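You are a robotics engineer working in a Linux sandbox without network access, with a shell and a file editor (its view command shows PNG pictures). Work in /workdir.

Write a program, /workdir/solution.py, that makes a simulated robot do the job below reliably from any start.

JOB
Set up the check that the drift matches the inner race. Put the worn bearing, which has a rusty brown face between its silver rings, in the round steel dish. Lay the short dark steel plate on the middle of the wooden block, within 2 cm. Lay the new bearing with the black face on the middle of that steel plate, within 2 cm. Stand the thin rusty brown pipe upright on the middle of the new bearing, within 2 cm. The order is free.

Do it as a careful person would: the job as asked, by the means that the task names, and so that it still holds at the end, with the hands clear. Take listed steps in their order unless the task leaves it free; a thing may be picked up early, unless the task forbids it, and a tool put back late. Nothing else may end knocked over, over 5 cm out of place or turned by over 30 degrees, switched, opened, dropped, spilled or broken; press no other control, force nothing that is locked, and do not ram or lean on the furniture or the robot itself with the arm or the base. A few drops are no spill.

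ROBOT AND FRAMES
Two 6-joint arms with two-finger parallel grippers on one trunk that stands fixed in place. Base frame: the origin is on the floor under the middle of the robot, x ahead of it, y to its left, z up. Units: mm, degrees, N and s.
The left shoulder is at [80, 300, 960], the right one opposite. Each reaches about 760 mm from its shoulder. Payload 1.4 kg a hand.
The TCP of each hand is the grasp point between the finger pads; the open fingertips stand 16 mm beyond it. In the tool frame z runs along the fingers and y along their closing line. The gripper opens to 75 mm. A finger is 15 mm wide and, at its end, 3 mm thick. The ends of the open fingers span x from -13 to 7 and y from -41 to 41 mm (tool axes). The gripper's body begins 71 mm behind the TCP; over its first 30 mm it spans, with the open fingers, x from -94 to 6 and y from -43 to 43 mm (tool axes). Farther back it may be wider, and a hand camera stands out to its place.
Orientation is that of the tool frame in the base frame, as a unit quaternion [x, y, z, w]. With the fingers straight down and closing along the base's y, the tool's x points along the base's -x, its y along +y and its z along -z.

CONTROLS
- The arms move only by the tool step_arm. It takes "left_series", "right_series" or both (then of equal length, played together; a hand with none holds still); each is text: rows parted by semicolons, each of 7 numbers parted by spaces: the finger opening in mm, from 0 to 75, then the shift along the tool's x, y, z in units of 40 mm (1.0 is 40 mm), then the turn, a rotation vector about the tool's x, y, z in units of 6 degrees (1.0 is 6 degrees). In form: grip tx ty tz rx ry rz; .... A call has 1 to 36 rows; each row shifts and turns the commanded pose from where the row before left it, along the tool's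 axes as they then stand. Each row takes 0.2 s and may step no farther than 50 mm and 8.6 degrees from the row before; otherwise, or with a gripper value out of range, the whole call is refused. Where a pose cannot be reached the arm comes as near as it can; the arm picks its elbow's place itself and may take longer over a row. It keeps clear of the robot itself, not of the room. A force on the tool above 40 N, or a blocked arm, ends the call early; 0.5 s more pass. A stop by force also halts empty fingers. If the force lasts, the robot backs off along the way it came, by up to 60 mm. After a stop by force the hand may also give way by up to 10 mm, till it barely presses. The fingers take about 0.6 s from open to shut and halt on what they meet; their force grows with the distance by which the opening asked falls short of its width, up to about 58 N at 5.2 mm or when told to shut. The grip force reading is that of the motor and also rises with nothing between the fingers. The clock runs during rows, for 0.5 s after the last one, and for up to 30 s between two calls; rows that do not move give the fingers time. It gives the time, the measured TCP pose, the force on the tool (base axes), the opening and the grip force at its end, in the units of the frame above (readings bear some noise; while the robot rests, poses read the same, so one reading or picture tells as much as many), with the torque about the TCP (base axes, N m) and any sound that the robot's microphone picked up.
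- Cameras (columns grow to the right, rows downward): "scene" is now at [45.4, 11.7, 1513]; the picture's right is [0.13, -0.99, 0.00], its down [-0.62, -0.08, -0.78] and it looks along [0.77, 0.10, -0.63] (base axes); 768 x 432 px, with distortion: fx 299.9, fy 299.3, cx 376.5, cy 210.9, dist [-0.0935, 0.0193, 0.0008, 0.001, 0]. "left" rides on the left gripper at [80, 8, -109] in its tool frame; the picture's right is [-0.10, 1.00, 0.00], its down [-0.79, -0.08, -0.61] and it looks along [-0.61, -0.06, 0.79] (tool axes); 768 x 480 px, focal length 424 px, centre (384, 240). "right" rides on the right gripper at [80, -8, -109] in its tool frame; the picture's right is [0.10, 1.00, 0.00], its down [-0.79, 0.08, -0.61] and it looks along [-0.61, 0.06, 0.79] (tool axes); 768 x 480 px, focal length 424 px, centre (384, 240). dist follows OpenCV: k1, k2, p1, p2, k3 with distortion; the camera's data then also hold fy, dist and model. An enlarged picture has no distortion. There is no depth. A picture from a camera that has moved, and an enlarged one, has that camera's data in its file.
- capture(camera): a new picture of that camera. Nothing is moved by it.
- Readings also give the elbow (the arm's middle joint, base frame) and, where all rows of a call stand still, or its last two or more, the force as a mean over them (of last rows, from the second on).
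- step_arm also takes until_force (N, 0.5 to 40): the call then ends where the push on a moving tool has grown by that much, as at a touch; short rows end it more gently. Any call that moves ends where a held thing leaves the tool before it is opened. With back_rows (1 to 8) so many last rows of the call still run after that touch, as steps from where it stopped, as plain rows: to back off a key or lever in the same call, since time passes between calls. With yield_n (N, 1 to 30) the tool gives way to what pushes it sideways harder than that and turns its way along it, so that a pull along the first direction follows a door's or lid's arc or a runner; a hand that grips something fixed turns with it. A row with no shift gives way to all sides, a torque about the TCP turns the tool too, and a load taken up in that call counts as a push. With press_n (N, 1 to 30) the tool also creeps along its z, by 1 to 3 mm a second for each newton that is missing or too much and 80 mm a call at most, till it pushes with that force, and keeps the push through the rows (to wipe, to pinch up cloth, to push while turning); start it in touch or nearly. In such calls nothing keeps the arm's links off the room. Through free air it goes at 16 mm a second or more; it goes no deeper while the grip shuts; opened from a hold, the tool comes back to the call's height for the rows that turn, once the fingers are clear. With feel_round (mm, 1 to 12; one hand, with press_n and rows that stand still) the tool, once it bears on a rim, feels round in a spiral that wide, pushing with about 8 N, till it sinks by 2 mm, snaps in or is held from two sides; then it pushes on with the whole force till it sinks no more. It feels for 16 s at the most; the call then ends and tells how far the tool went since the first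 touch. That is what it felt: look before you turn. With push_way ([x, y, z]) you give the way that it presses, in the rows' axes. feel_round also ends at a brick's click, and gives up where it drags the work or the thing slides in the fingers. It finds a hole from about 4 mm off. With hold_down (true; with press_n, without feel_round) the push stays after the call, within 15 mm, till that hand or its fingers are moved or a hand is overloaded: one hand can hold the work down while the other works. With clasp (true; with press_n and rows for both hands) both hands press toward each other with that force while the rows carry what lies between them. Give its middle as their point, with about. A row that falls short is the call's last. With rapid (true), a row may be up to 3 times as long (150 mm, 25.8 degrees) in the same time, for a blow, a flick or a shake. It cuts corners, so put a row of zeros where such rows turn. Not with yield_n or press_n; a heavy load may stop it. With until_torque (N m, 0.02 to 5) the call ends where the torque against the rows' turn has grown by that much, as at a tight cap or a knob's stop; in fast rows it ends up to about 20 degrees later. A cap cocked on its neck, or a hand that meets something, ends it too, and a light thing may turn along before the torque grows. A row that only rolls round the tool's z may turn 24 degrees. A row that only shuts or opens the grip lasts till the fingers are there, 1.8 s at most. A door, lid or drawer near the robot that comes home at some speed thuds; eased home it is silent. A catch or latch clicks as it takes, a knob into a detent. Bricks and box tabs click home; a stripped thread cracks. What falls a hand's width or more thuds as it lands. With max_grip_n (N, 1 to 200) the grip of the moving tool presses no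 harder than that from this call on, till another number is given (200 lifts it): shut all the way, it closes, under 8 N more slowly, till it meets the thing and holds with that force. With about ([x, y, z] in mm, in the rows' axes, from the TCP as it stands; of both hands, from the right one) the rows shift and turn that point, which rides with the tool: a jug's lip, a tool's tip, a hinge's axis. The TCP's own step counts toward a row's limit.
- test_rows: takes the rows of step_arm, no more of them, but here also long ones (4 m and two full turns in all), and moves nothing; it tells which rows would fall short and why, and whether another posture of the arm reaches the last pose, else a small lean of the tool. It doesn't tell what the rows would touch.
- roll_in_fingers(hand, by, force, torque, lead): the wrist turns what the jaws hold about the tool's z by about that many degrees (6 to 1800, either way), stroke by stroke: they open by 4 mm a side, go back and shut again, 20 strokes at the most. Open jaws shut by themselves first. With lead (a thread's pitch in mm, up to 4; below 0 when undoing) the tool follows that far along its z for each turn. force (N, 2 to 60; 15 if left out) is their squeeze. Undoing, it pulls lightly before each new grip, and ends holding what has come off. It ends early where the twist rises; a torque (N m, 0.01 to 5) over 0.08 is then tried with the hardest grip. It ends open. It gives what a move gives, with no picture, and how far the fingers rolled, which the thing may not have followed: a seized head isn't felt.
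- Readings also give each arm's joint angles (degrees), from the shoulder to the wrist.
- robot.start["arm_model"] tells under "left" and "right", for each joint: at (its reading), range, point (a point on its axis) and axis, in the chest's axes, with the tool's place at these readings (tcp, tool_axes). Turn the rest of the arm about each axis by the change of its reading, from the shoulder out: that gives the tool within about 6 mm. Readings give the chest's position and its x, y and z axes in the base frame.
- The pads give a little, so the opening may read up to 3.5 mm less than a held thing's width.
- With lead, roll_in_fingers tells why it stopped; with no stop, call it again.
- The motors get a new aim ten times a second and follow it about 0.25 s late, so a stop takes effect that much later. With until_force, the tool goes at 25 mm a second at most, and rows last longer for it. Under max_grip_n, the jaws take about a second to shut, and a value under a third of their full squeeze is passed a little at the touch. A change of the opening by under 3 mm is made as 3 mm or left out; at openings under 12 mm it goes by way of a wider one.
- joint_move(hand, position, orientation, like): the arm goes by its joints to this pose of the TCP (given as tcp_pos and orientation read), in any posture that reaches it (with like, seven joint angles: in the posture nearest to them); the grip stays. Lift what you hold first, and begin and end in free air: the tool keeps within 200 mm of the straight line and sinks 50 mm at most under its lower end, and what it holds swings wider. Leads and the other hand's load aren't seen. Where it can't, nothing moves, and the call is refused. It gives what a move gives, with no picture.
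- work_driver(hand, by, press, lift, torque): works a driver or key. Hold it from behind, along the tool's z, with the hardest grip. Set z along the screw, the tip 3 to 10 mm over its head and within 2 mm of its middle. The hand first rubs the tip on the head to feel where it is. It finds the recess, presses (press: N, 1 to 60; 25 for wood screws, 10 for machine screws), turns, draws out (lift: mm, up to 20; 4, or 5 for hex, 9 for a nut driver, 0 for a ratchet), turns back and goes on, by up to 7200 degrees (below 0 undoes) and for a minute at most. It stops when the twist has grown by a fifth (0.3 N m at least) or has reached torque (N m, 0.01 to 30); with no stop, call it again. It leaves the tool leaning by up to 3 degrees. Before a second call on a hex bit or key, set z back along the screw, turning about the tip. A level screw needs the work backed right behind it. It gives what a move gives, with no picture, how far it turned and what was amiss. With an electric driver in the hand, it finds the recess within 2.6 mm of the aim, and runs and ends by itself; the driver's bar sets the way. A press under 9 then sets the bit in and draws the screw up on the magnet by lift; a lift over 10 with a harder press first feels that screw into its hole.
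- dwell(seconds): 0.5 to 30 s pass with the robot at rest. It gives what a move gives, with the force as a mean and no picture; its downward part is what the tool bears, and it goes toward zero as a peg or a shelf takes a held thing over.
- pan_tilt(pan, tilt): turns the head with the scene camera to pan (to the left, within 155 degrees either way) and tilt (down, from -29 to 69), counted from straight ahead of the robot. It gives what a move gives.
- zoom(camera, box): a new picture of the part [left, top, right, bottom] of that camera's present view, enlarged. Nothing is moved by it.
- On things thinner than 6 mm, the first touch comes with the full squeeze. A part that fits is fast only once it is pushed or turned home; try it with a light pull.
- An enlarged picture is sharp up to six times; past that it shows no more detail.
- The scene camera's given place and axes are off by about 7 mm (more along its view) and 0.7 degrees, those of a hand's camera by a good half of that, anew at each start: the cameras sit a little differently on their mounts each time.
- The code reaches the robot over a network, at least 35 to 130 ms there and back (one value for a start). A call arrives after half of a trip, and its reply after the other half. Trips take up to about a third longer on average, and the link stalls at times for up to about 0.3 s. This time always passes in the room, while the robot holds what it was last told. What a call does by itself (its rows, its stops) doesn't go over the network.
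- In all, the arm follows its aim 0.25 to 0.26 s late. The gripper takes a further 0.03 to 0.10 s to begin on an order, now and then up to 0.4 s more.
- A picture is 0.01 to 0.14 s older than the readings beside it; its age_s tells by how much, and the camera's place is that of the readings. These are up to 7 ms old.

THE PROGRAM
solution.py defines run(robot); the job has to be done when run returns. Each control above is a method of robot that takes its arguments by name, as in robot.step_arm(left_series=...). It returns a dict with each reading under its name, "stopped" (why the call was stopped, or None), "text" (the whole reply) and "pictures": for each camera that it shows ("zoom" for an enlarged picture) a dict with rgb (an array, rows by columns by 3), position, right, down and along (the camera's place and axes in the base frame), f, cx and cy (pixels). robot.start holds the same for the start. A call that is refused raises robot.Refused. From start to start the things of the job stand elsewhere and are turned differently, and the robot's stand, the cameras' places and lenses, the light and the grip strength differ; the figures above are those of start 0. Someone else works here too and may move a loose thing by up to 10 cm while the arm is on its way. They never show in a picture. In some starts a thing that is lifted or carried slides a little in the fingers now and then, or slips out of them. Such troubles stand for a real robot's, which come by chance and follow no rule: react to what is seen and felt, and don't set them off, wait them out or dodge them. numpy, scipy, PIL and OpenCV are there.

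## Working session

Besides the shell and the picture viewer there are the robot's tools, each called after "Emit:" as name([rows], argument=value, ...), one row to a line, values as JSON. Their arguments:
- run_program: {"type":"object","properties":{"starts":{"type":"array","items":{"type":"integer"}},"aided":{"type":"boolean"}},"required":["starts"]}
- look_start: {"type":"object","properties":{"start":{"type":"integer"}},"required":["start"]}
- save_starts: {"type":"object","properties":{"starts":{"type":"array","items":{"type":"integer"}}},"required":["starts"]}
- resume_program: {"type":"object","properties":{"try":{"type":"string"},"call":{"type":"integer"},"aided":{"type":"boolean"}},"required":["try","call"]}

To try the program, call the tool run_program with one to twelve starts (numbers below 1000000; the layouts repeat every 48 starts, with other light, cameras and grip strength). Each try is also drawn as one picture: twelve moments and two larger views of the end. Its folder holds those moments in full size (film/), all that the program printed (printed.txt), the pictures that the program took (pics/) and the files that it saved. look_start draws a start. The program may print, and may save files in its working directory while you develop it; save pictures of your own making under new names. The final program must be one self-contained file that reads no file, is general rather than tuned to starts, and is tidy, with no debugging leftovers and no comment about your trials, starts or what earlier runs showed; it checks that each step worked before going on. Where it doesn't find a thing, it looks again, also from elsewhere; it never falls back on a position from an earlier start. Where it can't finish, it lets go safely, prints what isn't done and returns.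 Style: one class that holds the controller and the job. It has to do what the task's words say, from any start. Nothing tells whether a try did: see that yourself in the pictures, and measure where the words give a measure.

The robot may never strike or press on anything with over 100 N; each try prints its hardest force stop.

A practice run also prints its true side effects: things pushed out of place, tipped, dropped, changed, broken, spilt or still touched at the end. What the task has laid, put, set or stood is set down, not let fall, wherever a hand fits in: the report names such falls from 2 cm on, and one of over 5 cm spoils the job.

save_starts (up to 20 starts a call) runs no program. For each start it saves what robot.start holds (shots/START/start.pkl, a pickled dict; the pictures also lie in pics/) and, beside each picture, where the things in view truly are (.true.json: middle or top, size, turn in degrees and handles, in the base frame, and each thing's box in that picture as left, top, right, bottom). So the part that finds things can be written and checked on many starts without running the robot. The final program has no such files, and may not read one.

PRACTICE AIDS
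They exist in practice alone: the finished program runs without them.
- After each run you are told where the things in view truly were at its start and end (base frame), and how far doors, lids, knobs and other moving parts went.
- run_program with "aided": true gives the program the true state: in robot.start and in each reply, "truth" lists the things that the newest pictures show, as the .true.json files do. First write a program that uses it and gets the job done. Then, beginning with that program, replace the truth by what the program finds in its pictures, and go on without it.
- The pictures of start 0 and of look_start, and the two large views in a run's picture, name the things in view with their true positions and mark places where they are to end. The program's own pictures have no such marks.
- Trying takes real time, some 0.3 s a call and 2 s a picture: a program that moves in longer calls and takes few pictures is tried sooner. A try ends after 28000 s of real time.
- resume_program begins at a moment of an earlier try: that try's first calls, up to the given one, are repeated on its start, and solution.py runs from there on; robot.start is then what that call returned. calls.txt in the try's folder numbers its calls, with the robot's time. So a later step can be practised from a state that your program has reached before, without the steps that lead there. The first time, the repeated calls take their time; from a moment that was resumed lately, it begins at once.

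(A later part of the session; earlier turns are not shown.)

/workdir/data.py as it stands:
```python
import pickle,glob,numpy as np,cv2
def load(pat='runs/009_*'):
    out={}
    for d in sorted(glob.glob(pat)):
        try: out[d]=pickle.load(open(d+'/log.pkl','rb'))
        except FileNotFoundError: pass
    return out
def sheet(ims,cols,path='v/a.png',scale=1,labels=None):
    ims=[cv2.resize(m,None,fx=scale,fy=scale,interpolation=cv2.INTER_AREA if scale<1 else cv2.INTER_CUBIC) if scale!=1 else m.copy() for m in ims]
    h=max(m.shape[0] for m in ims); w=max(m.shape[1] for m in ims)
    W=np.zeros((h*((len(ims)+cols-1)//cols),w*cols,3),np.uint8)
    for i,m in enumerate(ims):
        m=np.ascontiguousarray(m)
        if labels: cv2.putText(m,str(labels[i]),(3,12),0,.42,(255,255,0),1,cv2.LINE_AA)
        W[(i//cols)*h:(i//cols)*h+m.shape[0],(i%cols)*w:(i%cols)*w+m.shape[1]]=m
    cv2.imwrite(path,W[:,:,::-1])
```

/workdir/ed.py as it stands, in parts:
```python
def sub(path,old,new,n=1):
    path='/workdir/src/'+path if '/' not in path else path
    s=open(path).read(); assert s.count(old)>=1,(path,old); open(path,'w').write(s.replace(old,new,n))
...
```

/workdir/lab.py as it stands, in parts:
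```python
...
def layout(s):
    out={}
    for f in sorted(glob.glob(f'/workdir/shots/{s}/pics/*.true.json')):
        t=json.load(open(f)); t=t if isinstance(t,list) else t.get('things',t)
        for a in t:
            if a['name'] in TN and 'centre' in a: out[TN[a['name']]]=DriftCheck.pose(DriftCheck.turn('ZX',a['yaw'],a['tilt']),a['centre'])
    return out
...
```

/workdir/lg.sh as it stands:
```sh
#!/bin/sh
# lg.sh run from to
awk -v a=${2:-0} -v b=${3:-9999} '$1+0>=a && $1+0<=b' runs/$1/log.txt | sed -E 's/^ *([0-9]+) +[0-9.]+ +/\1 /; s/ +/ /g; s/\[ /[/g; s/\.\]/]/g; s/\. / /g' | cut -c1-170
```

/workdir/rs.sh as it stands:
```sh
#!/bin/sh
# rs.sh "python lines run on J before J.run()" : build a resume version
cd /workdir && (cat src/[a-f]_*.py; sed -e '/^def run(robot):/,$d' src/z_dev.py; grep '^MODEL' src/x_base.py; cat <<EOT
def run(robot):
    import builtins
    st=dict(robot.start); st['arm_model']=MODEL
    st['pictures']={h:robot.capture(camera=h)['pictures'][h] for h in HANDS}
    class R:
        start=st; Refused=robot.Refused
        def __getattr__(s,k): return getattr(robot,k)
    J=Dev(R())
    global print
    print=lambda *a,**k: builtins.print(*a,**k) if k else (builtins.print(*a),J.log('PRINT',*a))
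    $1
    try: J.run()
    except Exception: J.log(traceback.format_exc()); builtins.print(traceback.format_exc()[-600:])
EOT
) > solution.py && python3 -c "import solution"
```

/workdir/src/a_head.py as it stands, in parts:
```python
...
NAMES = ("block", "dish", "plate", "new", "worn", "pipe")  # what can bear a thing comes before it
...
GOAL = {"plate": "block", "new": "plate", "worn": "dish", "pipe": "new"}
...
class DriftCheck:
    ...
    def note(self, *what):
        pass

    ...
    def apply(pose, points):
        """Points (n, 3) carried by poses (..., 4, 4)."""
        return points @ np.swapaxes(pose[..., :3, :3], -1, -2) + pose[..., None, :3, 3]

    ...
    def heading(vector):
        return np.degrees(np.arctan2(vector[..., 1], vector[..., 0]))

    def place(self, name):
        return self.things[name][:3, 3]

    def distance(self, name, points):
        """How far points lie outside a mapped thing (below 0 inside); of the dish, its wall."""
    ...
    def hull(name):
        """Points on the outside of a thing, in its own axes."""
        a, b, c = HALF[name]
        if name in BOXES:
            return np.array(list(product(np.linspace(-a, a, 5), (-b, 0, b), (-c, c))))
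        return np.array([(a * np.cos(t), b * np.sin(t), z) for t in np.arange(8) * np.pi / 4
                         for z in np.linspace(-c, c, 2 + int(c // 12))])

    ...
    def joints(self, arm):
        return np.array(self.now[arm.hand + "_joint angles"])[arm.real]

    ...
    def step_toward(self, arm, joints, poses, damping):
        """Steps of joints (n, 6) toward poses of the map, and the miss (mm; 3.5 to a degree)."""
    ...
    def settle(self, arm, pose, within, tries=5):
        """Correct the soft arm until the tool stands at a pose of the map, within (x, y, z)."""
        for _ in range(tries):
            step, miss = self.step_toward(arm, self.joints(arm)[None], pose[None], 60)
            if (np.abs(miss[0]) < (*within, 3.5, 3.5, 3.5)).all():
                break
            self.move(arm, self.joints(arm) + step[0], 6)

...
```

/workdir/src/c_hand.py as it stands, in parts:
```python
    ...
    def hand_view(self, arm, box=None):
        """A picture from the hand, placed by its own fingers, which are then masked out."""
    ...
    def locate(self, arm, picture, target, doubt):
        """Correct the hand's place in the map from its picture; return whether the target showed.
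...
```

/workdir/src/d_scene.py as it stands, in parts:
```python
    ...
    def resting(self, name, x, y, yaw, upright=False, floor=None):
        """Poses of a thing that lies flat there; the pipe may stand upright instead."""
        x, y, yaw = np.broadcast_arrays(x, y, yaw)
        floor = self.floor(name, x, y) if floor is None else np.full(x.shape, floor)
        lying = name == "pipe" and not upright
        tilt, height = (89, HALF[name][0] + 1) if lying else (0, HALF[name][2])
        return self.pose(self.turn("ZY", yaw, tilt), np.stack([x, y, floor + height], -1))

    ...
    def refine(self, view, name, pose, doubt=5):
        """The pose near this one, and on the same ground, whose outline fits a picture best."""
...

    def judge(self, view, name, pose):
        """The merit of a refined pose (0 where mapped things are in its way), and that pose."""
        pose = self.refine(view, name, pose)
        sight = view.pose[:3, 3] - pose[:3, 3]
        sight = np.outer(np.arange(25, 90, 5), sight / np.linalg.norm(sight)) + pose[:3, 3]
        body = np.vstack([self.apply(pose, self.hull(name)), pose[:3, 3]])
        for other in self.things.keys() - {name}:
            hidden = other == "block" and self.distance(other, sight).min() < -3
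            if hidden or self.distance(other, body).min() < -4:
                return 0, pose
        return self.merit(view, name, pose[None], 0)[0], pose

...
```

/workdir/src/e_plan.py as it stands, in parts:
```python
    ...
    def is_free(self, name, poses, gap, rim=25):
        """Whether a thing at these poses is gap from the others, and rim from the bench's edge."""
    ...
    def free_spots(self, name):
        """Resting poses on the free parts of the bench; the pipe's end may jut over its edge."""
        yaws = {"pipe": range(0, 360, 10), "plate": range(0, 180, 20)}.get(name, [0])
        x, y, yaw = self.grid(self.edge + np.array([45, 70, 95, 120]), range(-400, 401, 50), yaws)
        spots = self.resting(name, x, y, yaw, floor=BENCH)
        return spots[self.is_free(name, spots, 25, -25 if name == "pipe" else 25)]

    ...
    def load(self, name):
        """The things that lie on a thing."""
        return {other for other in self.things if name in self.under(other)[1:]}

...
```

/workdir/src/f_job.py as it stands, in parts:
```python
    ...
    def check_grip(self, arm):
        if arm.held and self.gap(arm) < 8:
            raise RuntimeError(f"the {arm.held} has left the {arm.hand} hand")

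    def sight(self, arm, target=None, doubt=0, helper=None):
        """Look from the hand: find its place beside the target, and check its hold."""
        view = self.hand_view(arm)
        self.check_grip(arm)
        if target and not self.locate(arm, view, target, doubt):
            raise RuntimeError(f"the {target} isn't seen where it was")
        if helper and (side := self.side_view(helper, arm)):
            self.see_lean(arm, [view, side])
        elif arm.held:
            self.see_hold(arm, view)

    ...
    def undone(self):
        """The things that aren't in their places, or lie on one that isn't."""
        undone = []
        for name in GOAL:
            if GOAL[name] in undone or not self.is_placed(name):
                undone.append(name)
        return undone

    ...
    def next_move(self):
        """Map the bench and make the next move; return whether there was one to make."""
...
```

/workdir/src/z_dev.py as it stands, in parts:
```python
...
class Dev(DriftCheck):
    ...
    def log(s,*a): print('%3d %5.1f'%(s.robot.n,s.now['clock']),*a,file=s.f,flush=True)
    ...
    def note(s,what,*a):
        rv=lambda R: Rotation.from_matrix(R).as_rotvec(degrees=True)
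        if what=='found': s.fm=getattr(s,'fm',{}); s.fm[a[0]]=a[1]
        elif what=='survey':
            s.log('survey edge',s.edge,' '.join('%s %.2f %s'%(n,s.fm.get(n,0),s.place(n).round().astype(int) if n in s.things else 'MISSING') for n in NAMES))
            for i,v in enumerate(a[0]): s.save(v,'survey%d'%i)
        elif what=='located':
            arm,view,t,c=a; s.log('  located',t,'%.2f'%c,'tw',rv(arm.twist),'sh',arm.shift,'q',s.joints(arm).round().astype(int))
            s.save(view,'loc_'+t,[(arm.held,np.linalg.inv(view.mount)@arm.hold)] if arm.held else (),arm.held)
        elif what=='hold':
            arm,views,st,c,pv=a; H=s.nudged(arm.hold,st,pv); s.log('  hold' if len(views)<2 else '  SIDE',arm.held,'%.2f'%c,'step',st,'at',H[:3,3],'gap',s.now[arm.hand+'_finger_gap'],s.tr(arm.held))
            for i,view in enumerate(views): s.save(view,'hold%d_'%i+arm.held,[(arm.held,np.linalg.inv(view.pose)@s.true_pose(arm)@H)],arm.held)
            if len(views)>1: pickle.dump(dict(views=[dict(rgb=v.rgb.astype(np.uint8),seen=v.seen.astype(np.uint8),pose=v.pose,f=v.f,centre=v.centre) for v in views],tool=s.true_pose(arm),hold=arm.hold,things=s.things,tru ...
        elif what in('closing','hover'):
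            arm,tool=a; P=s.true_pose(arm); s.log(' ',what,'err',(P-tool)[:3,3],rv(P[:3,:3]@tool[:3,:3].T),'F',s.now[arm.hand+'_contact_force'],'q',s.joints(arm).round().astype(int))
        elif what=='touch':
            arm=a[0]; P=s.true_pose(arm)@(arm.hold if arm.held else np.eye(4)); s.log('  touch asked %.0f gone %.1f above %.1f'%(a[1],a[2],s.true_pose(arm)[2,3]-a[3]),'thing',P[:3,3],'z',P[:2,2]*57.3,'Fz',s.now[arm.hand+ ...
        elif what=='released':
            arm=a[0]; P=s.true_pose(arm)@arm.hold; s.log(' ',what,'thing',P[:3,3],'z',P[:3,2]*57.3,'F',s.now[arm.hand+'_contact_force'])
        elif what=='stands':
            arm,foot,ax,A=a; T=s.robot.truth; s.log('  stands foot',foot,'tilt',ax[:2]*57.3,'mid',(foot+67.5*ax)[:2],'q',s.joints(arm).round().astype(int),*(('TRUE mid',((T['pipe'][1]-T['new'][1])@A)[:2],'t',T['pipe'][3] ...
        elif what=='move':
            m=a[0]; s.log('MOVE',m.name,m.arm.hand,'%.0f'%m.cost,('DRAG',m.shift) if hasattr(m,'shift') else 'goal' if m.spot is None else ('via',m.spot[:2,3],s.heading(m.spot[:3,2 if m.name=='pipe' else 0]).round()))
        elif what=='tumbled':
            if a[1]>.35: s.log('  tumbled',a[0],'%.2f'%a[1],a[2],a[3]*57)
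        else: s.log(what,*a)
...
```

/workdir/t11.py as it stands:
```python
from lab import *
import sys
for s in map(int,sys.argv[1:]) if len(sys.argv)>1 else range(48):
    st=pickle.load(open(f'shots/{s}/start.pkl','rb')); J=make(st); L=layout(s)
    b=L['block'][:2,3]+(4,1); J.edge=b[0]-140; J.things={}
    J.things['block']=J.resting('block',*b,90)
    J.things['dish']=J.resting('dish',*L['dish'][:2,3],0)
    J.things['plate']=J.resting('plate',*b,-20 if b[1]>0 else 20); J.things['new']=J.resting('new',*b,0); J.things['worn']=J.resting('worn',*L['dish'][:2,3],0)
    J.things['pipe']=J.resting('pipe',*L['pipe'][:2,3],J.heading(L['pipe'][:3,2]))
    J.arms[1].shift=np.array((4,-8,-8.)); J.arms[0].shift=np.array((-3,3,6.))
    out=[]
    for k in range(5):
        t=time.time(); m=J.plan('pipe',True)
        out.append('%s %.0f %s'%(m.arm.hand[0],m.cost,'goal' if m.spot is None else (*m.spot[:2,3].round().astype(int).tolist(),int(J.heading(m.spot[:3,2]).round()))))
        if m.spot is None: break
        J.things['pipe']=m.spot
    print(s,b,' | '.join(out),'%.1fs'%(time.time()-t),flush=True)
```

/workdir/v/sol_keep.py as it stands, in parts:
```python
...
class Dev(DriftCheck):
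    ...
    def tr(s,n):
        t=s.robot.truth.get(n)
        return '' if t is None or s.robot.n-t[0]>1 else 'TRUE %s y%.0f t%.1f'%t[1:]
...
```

View /workdir/v/m.png

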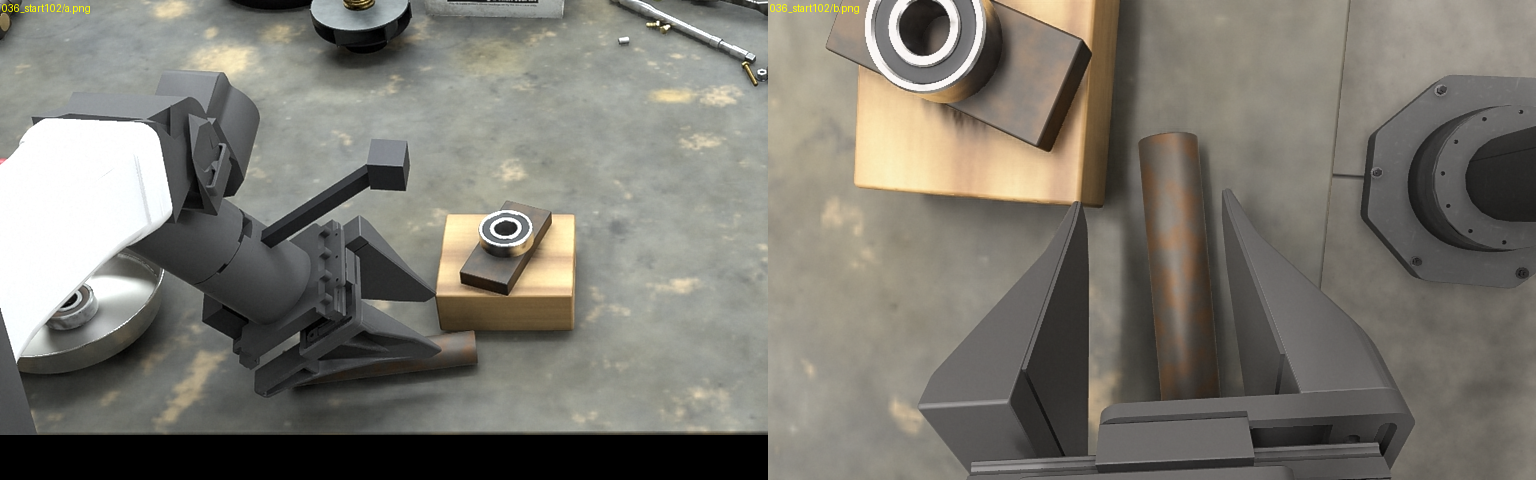

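```bash
cd /workdir && python3 - <<'EOF'
from ed import *
sub('e_plan.py','self.is_free(name, spots, 25, -25 if','self.is_free(name, spots, 40, -25 if')
sub('a_head.py','''        for _ in range(tries):
            step, miss = self.step_toward(arm, self.joints(arm)[None], pose[None], 60)
            if (np.abs(miss[0]) < (*within, 3.5, 3.5, 3.5)).all():
                break
''','''        sunk_short = []
        for _ in range(tries):
            step, miss = self.step_toward(arm, self.joints(arm)[None], pose[None], 60)
            if (np.abs(miss[0]) < (*within, 3.5, 3.5, 3.5)).all():
                break
            sunk_short.append(-miss[0, 2])
            self.note("settle", sunk_short)
            if sum(sunk_short[1:]) > 42:
                raise RuntimeError(f"the {arm.hand} hand is held up")
''')
sub('z_dev.py','''        elif what=='tumbled':''','''        elif what=='settle':
            if sum(a[0][1:])>22: s.log('  settle',np.array(a[0]))
        elif what=='tumbled':''')
sub('d_scene.py','''    def judge(self, view, name, pose):
        """The merit of a refined pose (0 where mapped things are in its way), and that pose."""
        pose = self.refine(view, name, pose)
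        sight = view.pose[:3, 3] - pose[:3, 3]
        sight = np.outer(np.arange(25, 90, 5), sight / np.linalg.norm(sight)) + pose[:3, 3]
        body = np.vstack([self.apply(pose, self.hull(name)), pose[:3, 3]])
        for other in self.things.keys() - {name}:
            hidden = other == "block" and self.distance(other, sight).min() < -3
            if hidden or self.distance(other, body).min() < -4:
                return 0, pose
''','''    def hides(self, name, view, point, margin):
        """Whether a mapped thing comes within margin of a camera's line of sight to a point."""
        sight = view.pose[:3, 3] - point
        sight = point + np.outer(np.arange(25, 90, 5), sight / np.linalg.norm(sight))
        return self.distance(name, sight).min() < margin

    def judge(self, view, name, pose):
        """The merit of a refined pose (0 where mapped things are in its way), and that pose."""
        pose = self.refine(view, name, pose)
        body = np.vstack([self.apply(pose, self.hull(name)), pose[:3, 3]])
        for other in self.things.keys() - {name}:
            hidden = other == "block" and self.hides(other, view, pose[:3, 3], -3)
            if hidden or self.distance(other, body).min() < -4:
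                return 0, pose
''')
sub('f_job.py','''        """Look from the hand: find its place beside the target, and check its hold."""
        view = self.hand_view(arm)
        self.check_grip(arm)
        if target and not self.locate(arm, view, target, doubt):
            raise RuntimeError(f"the {target} isn't seen where it was")
''','''        """Look from the hand: find its place beside the target, or what hides that; check its hold."""
        view = self.hand_view(arm)
        self.check_grip(arm)
        if target:
            before = [name for name in ("block", "dish") if name in self.things.keys() - {target}
                      and self.hides(name, view, self.place(target), 6)]
            if not any(self.locate(arm, view, name, doubt) for name in (target, *before)):
                raise RuntimeError(f"the {target} isn't seen where it was")
''')
EOF
python3 t11.py 6 43 21 28 41 47 11; sh rs.sh "J.mishaps['worn']=1"; sed -n 92,98p runs/035_start150/calls.txt
```

```text
6 [674.  76.] r 39 (579, -100, 140) | l 30 (579, 200, -120) | l 7 goal 0.4s
43 [624.  78.] r 24 (529, -200, 120) | r 10 goal 0.5s
21 [674.  -5.] r 27 (579, -250, -100) | r 11 goal 0.3s
28 [ 624. -175.] r 20 (529, -300, 110) | r 7 goal 0.5s
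41 [ 674. -172.] r 22 (579, -300, 110) | r 7 goal 0.3s
47 [ 624. -171.] r 20 (529, -300, 110) | r 7 goal 0.5s
11 [624.  41.] r 20 (529, -200, 120) | r 7 goal 0.6s
92 169.1 s step_arm
93 170.5 s step_arm
94 177.3 s step_arm
95 177.4 s zoom
96 177.6 s zoom
97 181.7 s zoom
98 181.8 s zoom
```

Emit:
resume_program(try="035_start150", call=94, aided=true)

```text
start 150: the program ran to its end; ended at 552 s after 202 calls; force stops 0; side effects: none; picture: runs/037_start150/film.png
truly, at the start (base frame, mm): worn bearing middle [699.0, 203.0, 866.0], turned 59.0 degrees; short press plate middle [544.0, -1.0, 866.0], turned -90.0 degrees; hardwood block top [670.0, 75.0, 898.0], turned -90.0 degrees; new bearing middle [622.0, 215.0, 866.0], turned 4.0 degrees; steel drift pipe middle [574.0, -176.0, 872.0], turned -85.0 degrees; new bearing inner race middle [622.0, 215.0, 866.0], turned to 0.0 degrees (shut 0.0, open 360.0); steel parts dish middle [639.0, 399.0, 881.0], turned -77.0 degrees; worn bearing inner race middle [699.0, 203.0, 866.0], turned to 0.0 degrees (shut 0.0, open 360.0); hardwood block middle [670.0, 75.0, 879.0], turned -90.0 degrees
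truly, at the end (base frame, mm): worn bearing middle [645.0, 400.0, 880.0], turned 83.0 degrees; dish top [639.0, 399.0, 874.0], turned -77.0 degrees; short press plate middle [668.0, 74.0, 904.0], turned -20.0 degrees; hardwood block top [670.0, 75.0, 898.0], turned -90.0 degrees; new bearing middle [671.0, 73.0, 916.0], turned -6.0 degrees; steel drift pipe middle [672.0, 73.0, 990.0], turned -7.0 degrees; steel parts dish middle [639.0, 399.0, 881.0], turned -77.0 degrees; worn bearing inner race middle [645.0, 400.0, 880.0], turned to -0.2 degrees (shut 0.0, open 360.0)
truly, parts that move: new bearing inner race turns from 0 (shut) to 360 (open) degrees: 0 at the start, -10.1 to 0 on the way, -10.1 at the end; worn bearing inner race turns from 0 (shut) to 360 (open) degrees: 0 at the start, -0.5 to 0 on the way, -0.2 at the end; shaft seal box lid turns from 0 (shut) to 150 (open) degrees: -0 at the start, -0 to -0 on the way, -0 at the end; repair kit box lid turns from 0 (shut) to 150 (open) degrees: -0 at the start, -0 to -0 on the way, -0 at the end; bearing box lid turns from 0 (shut) to 150 (open) degrees: -0 at the start, -0 to -0 on the way, -0 at the end
```

```bash
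cd /workdir && ./lg.sh 037_start150 0 300 | grep -v touch | cut -c1-160 | head -50
```

```text
8 survey edge 535.0 block 0.61 [675 76 879] dish 0.41 [644 400 881] plate 0.65 [674 75 904] new 0.65 [678 74 916] worn 0.50 [758 123 866] pipe 0.52 [578 -176 87
10 located block 0.57 tw [0.3 -2 -2.1] sh [-2.6 1 4.9] q [20 35 57 59 90 0]
13 located block 0.53 tw [1.6 2.7 0.7] sh [1.7 -9 -4.1] q [31 36 55 60 90 0]
14 MOVE worn left 29 ('DRAG', array([-61.3, 51.4, 0 ]))
16 located worn 0.33 tw [0.3 -2 -2.1] sh [-2.6 1 4.9] q [8 52 58 9 75 49]
16 located block 0.61 tw [2.7 -1.1 -1.2] sh [-3.8 0.3 7.1] q [8 52 58 9 75 49]
21 located worn 0.12 tw [2.7 -1.1 -1.2] sh [-3.8 0.3 7.1] q [8 70 37 9 76 51]
21 located block 0.70 tw [1.2 -0.8 -1.6] sh [2.6 -0 4.1] q [8 70 37 9 76 51]
28 closing err [-0.3 -0 6.7] [0.2 -0.4 -0.2] F [-2.0, -0.6, 1.3] q [8 70 39 11 76 50]
29 closing err [-47.7 58.9 -6.3] [-5.2 -8.5 2.9] F [9.7, -2.5, 6.4] q [2 54 83 -26 71 53]
37 survey edge 535.0 block 0.71 [675 76 879] dish 0.46 [644 399 881] plate 0.80 [674 75 904] new 0.72 [678 74 916] worn 0.65 [724 160 866] pipe 0.51 [577 -176 8
37 MOVE worn left 4 ('DRAG', array([-19.2, 16.1, 0 ]))
39 located worn 0.64 tw [0.4 -1.5 -1.7] sh [-1.5 1.9 4.2] q [12 47 59 24 90 -2]
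42 located worn 0.54 tw [-0.8 -1.6 -1.6] sh [-3.4 1.6 4.3] q [12 62 41 23 91 -2]
48 closing err [-0.9 1.3 2 ] [-0.2 -0.1 0 ] F [-15.3, 2.8, -0.6] q [12 65 40 24 89 -2]
49 closing err [-15.6 18.1 -4 ] [-1.6 -6.1 -0.5] F [12.3, -4.9, 4.4] q [10 54 66 2 87 -3]
56 survey edge 535.0 block 0.72 [675 76 879] dish 0.46 [644 399 881] plate 0.80 [674 75 904] new 0.70 [678 74 916] worn 0.69 [711 178 866] pipe 0.53 [578 -176 8
56 MOVE worn left 5 goal
58 located worn 0.64 tw [-0.1 -1.5 -1.8] sh [-1.4 0.5 4.6] q [11 47 56 30 91 -1]
62 located worn 0.56 tw [0.7 -1 -1.7] sh [0.8 -0.1 4 ] q [11 63 38 30 90 -1]
71 closing err [0.4 0 -2.3] [0 0.5 -0.3] F [-5.4, 0.9, 5.8] q [9 65 40 29 83 -9]
75 hold worn 0.59 step [-1.3 -0.1 0.9 0 -0 0 ] at [1.4 -0.1 14 ] gap 38.6 TRUE [705 178 887] y53 t1.0
77 located dish 0.56 tw [0.5 -1.9 -2.1] sh [-1.1 -0.9 5.3] q [-9 25 92 14 91 -1]
77 hold worn 0.66 step [-0.6 0.1 0.3 0 0 0 ] at [0.8 0 14.3] gap 38.6 TRUE [583 387 945] y83 t2.0
80 hover err [2.4 -0.4 12.8] [0.1 -1.5 0.1] F [-10.8, -1.9, -1.9] q [-9 41 78 14 91 -1]
84 released thing [650 400.3 879.6] z [-1.2 -0.3 57.3] F [-4.8, -0.6, 3.6]
91 survey edge 535.0 block 0.72 [675 76 879] dish 0.51 [644 400 881] plate 0.80 [674 75 904] new 0.70 [678 74 916] worn 0.54 [651 401 880] pipe 0.54 [578 -176 8
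91 MOVE pipe right 39 ('via', array([580., -50]), np.float64(170.0))
93 located pipe 0.55 tw [1.6 3 0.6] sh [4.1 -4.3 -5.4] q [16 26 82 39 94 8]
97 located pipe 0.57 tw [1.5 3 0.5] sh [2.6 -2.4 -7.2] q [15 35 78 31 94 7]
104 closing err [-1.2 -0.1 -4.6] [0.1 0.6 0.2] F [-2.4, -1.1, 6.5] q [14 39 78 31 93 7]
108 hold pipe 0.51 step [-0.9 0 -0 -0 -0.9 0.1] at [-4 0 8.2] gap 23.7 TRUE [572 -176 900] y-72 t92.0
110 hover err [2.1 0.4 18 ] [0.6 -1.9 -0 ] F [6.7, 4.1, 0.1] q [28 49 56 43 104 35]
113 released thing [585.1 -46.1 873.1] z [-56.4 9.9 0.4] F [-1.0, -0.2, 3.9]
120 survey edge 535.0 block 0.72 [675 76 879] dish 0.52 [644 400 881] plate 0.79 [674 75 904] new 0.72 [678 74 916] worn 0.54 [651 402 880] pipe 0.52 [580 -53 8
120 MOVE pipe left 30 ('via', array([580., 200]), np.float64(-120.0))
122 located pipe 0.54 tw [0.4 -0.5 -2 ] sh [-2 -1.4 3 ] q [40 46 56 39 110 21]
125 located pipe 0.45 tw [0.2 -1.1 -1.5] sh [-2 -3.6 1 ] q [38 56 48 32 109 18]
131 closing err [0.2 1.6 -2.1] [0.5 0.1 -0.1] F [0.9, -2.5, 7.6] q [38 59 48 33 109 18]
135 hold pipe 0.56 step [-1.9 0 1 -0.3 -0.9 -0.3] at [-4.4 0 9.6] gap 23.7 TRUE [573 -51 890] y-100 t90.0
137 hover err [2.4 -2 16.4] [-1.5 -2.2 -0.1] F [-0.4, -1.2, -0.8] q [20 56 47 66 132 75]
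140 released thing [588.5 198.9 872.8] z [-28.3 -49.8 -0.1] F [0.2, -1.7, 4.4]
147 survey edge 535.0 block 0.72 [675 76 879] dish 0.51 [643 400 881] plate 0.79 [674 75 904] new 0.72 [678 74 916] worn 0.53 [651 402 880] pipe 0.58 [587 204 8
147 MOVE pipe left 8 goal
150 located pipe 0.69 tw [-0.7 1.3 -3.1] sh [-0.8 2.9 9.1] q [16 56 42 68 120 -109]
153 located pipe 0.72 tw [-0.2 1.3 -2.5] sh [0.7 2.3 7 ] q [20 59 43 69 118 -103]
162 closing err [0.3 -0.2 2.2] [2.2 -0.2 -0.1] F [-5.3, -0.3, 10.1] q [21 63 43 70 120 -102]
167 hold pipe 0.67 step [-0.2 0 2.7 0.1 -0.9 -0.2] at [-26 0 -6] gap 23.7 TRUE [585 200 906] y-41 t85.0
169 located block 0.64 tw [0.8 -1.1 -1.1] sh [-4.8 3.1 5.7] q [20 31 76 27 91 -3]
169 hold pipe 0.67 step [0.9 0.1 -2 0.2 -1.9 -0.1] at [-25 0.1 -8 ] gap 23.7 TRUE [583 107 1008] y0 t9.0
```

```bash
cd /workdir && python3 - <<'EOF'
import glob,re,numpy as np
for f in sorted(glob.glob('runs/02[0-9]*/log.txt')+glob.glob('runs/03[0-9]*/log.txt')):
    L=open(f).read().split('\n'); prev=None; mv=None; first=True
    for l in L:
        if 'MOVE' in l: mv=l.split()[3]; drag='DRAG' in l
        if ' survey ' in l:
            cur={n:np.array(p.split(),float) for n,p in re.findall(r'(\w+) -?\d\.\d\d \[(.*?)\]',l)}
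            if prev and bad:
                for n in cur:
                    if n in prev and np.linalg.norm(cur[n]-prev[n])>12: print(f[5:17],'going for',mv,'moved',n,prev[n][:2],(cur[n]-prev[n])[:2],round(np.linalg.norm(cur[n]-prev[n])))
            prev=cur; bad=False
        if 'PRINT' in l and "isn't seen where" in l: bad=True
EOF
```

```text
020_start100 going for worn moved worn [618.  45.] [ 71. -23.] 75
020_start108 going for worn moved worn [659.  95.] [-47.  89.] 101
020_start109 going for pipe moved pipe [ 570. -301.] [-21. -67.] 70
026_start113 going for worn moved worn [638. 133.] [-48.  32.] 58
026_start115 going for pipe moved new [606. -73.] [-12.  -7.] 14
027_start118 going for worn moved worn [672.  30.] [43. 39.] 58
029_start127 going for plate moved plate [ 521. -163.] [13. 60.] 61
029_start130 going for worn moved worn [636.  99.] [ 45. -43.] 62
029_start132 going for plate moved plate [495. -69.] [ 43. -37.] 57
029_start135 going for pipe moved pipe [ 609. -352.] [-38. -61.] 72
030_start141 going for pipe moved pipe [ 587. -251.] [  1. -86.] 86
030_start142 going for plate moved block [ 565. -270.] [-199.  305.] 364
030_start142 going for worn moved worn [580. 221.] [-102.  -76.] 130
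030_start144 going for pipe moved pipe [ 533. -200.] [  1. -94.] 94
030_start150 going for worn moved worn [705. 204.] [ 62. -72.] 95
034_start150 going for worn moved worn [705. 204.] [38. 70.] 80
035_start150 going for worn moved worn [705. 204.] [ 53. -81.] 97
035_start66/ going for plate moved plate [ 442. -109.] [-34.  96.] 102
```

```bash
cd /workdir && cat > t13.py <<'EOF'
import os; os.environ['OMP_NUM_THREADS']='1'; os.environ['OPENBLAS_NUM_THREADS']='1'
from lab import *
import sys
part=int(sys.argv[1]); rng=np.random.default_rng(part+int(sys.argv[2]))
class S(DriftCheck):
    def survey(s): pass
    def pick(s,arm,name,onward): s.cur=name
    def put(s,arm):
        n=s.cur; P=s.things.pop(n); g=s.place(GOAL[n]); y=s.heading(g-arm.points[0]) if n=='plate' else 0
        s.things[n]=s.resting(n,g[0],g[1],y,True); s.tr.append(n[:2]+arm.hand[0])
    def put_aside(s,arm,spot): s.things[s.cur]=spot; s.tr.append(s.cur[:2]+arm.hand[0]+'~')
    def drag(s,arm,name,shift): s.things[name]=s.pose(place=shift*.8)@s.things[name]; s.tr.append('DRAG'+name)
def fresh(s):
    st=pickle.load(open(f'shots/{s}/start.pkl','rb')); J=S(types.SimpleNamespace(start=st)); L=layout(s); J.tr=[]
    J.edge=L['pipe'][0,3]-39+2
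    for n in NAMES:
        P=L[n]; yaw=J.heading(P[:3,2]) if n=='pipe' else J.heading(P[:3,0])+(90 if n=='plate' else 0)
        J.things[n]=J.resting(n,P[0,3]+4,P[1,3],yaw)
    J.arms[1].shift=np.array((3,-6,-4.)); J.arms[0].shift=np.array((-3,3,6.))
    for a in J.arms: a.mount_errors=[0]
    return J
for s in range(part,48,2):
    J=fresh(s); states={}
    for k in range(8):
        T=dict(J.things); n0=len(J.tr)
        if not J.next_move(): break
        states.setdefault([n for n in T if T[n] is not J.things[n]][0],T)
    print(s,'nominal',J.tr,J.undone(),flush=True)
    for n,T in states.items():
        for rep in range(2):
            J.things=dict(T); J.tr=[]; J.moves.clear()
            for _ in range(200):
                a=rng.uniform(0,6.283); d=rng.uniform(50,100)*np.array([np.cos(a),np.sin(a),0]); P=J.pose(place=d)@T[n]
                if P[0,3]>J.edge+30 and J.is_free(n,P[None],10,-100)[0] and min(np.linalg.norm(P[:2,3]-(80,y)) for y in (300,-300))<740: break
            J.things[n]=P
            for k in range(12):
                if n not in J.undone() or not J.next_move(): break
            bad=n in J.undone() or 'DRAGplate' in J.tr or 'DRAGpipe' in J.tr
            print(s,'BAD' if bad else 'ok',n,P[:2,3].round(),'block',J.place('block')[:2],J.tr,n in J.undone(),flush=True)
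EOF
python3 - <<'EOF'
import json,glob
for f in glob.glob('/workdir/shots/6/pics/*scene*.true.json'):
    t=json.load(open(f)); t=t if isinstance(t,list) else t.get('things',t)
    for a in t:
        if a['name'] in('short press plate','hardwood block'): print(a)
EOF
(python3 t13.py 0 0 > v/s0.txt 2>&1 &  python3 t13.py 1 0 > v/s1.txt 2>&1; wait) ; cat v/s0.txt v/s1.txt | grep -c ok; cat v/s0.txt v/s1.txt | grep -v " ok "
```

```text
{'name': 'short press plate', 'centre': [544.0, -1.0, 866.0], 'size': [85.0, 38.0, 12.0], 'yaw': -90.0, 'tilt': 0, 'foot_top_z': [860.0, 872.0], 'box': [342, 186, 376, 203]}
{'name': 'hardwood block', 'top': [670.0, 75.0, 898.0], 'size': [90.0, 80.0], 'yaw': -90.0}
{'name': 'hardwood block', 'centre': [670.0, 75.0, 879.0], 'size': [100.0, 90.0, 38.0], 'yaw': -90.0, 'tilt': 0, 'foot_top_z': [860.0, 898.0], 'box': [310, 142, 348, 176]}
Still running in the background as job /tmp/bash_jobs.1000/7aeb11b77ae3 (pid 8794).
```

```bash
cd /workdir && kill -- -$(cat /tmp/bash_jobs.1000/7aeb11b77ae3/pid); cat v/s0.txt v/s1.txt | grep -c ok; cat v/s0.txt v/s1.txt | grep BAD; sed -i "s/+(90 if n=='plate' else 0)//" t13.py; (timeout 560 python3 t13.py 0 0 > v/s0.txt 2>&1 &  timeout 560 python3 t13.py 1 0 > v/s1.txt 2>&1; wait) ; cat v/s0.txt v/s1.txt | grep -c ok; cat v/s0.txt v/s1.txt | grep -v " ok "
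```

```text
322
307
0 nominal ['wol', 'plr', 'ner', 'pir~', 'pir'] []
2 nominal ['wol', 'plr', 'ner', 'pir~', 'pir'] []
4 nominal ['wol', 'pll', 'ner', 'pir~', 'pir'] []
4 BAD plate [562. -79.] block [593. -50.] [] True
6 nominal ['wol', 'pll', 'nel', 'pir~', 'pil~', 'pil'] []
8 nominal ['wol', 'plr', 'ner', 'pir~', 'pir'] []
10 nominal ['plr', 'ner', 'wol', 'pir~', 'pir'] []
12 nominal ['wol', 'plr', 'nel', 'pir~', 'pir'] []
14 nominal ['wol', 'plr', 'ner', 'pir~', 'pir'] []
16 nominal ['wol', 'pll', 'nel', 'pir~', 'pir'] []
18 nominal ['wol', 'plr', 'ner', 'pir~', 'pir'] []
20 nominal ['wol', 'plr', 'ner', 'pir~', 'pir'] []
22 nominal ['wol', 'plr', 'ner', 'pir~', 'pir'] []
24 nominal ['wol', 'pll', 'nel', 'pir~', 'pir'] []
26 nominal ['wol', 'plr', 'ner', 'pir~', 'pir'] []
28 nominal ['plr', 'ner', 'wor', 'pir~', 'pir'] []
30 nominal ['wol', 'plr', 'ner', 'pir~', 'pir'] []
32 nominal ['wol', 'plr', 'ner', 'pir~', 'pir'] []
1 nominal ['wol', 'plr', 'ner', 'pir~', 'pir'] []
3 nominal ['wol', 'plr', 'ner', 'pir~', 'pir'] []
5 nominal ['wol', 'plr', 'ner', 'pir~', 'pir'] []
7 nominal ['plr', 'ner', 'wor', 'pir~', 'pir'] []
9 nominal ['wol', 'plr', 'ner', 'pir~', 'pir'] []
11 nominal ['wol', 'pll', 'nel', 'pir~', 'pir'] []
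13 nominal ['wol', 'plr', 'ner', 'pir~', 'pir'] []
15 nominal ['plr', 'ner', 'DRAGworn', 'wol', 'pir~', 'pir'] []
17 nominal ['wol', 'plr', 'nel', 'pir~', 'pir'] []
19 nominal ['wol', 'plr', 'ner', 'pir~', 'pir'] []
21 nominal ['wol', 'pll', 'nel', 'pir~', 'pir'] []
23 nominal ['wol', 'plr', 'ner', 'pir~', 'pir'] []
25 nominal ['plr', 'ner', 'wol', 'pir~', 'pir'] []
27 nominal ['plr', 'ner', 'DRAGworn', 'wol', 'pir~', 'pir'] []
29 nominal ['wol', 'plr', 'ner', 'pir~', 'pir'] []
31 nominal ['plr', 'ner', 'wol', 'pir~', 'pir'] []
33 nominal ['wol', 'plr', 'nel', 'pir~', 'pir'] []
35 nominal ['wol', 'plr', 'ner', 'pir~', 'pir'] []
37 nominal ['wol', 'plr', 'ner', 'pir~', 'pir'] []
39 nominal ['plr', 'ner', 'DRAGworn', 'wor', 'pir~', 'pir'] []
39 BAD worn [ 748. -150.] block [ 674. -158.] ['pir~', 'pir'] True
41 nominal ['plr', 'ner', 'DRAGworn', 'wor~', 'wol', 'pir~', 'pir'] []
41 BAD pipe [ 668. -250.] block [ 674. -173.] ['DRAGpipe', 'pir~', 'pir'] False
43 nominal ['wol', 'pll', 'nel', 'pir~', 'pir'] []
```

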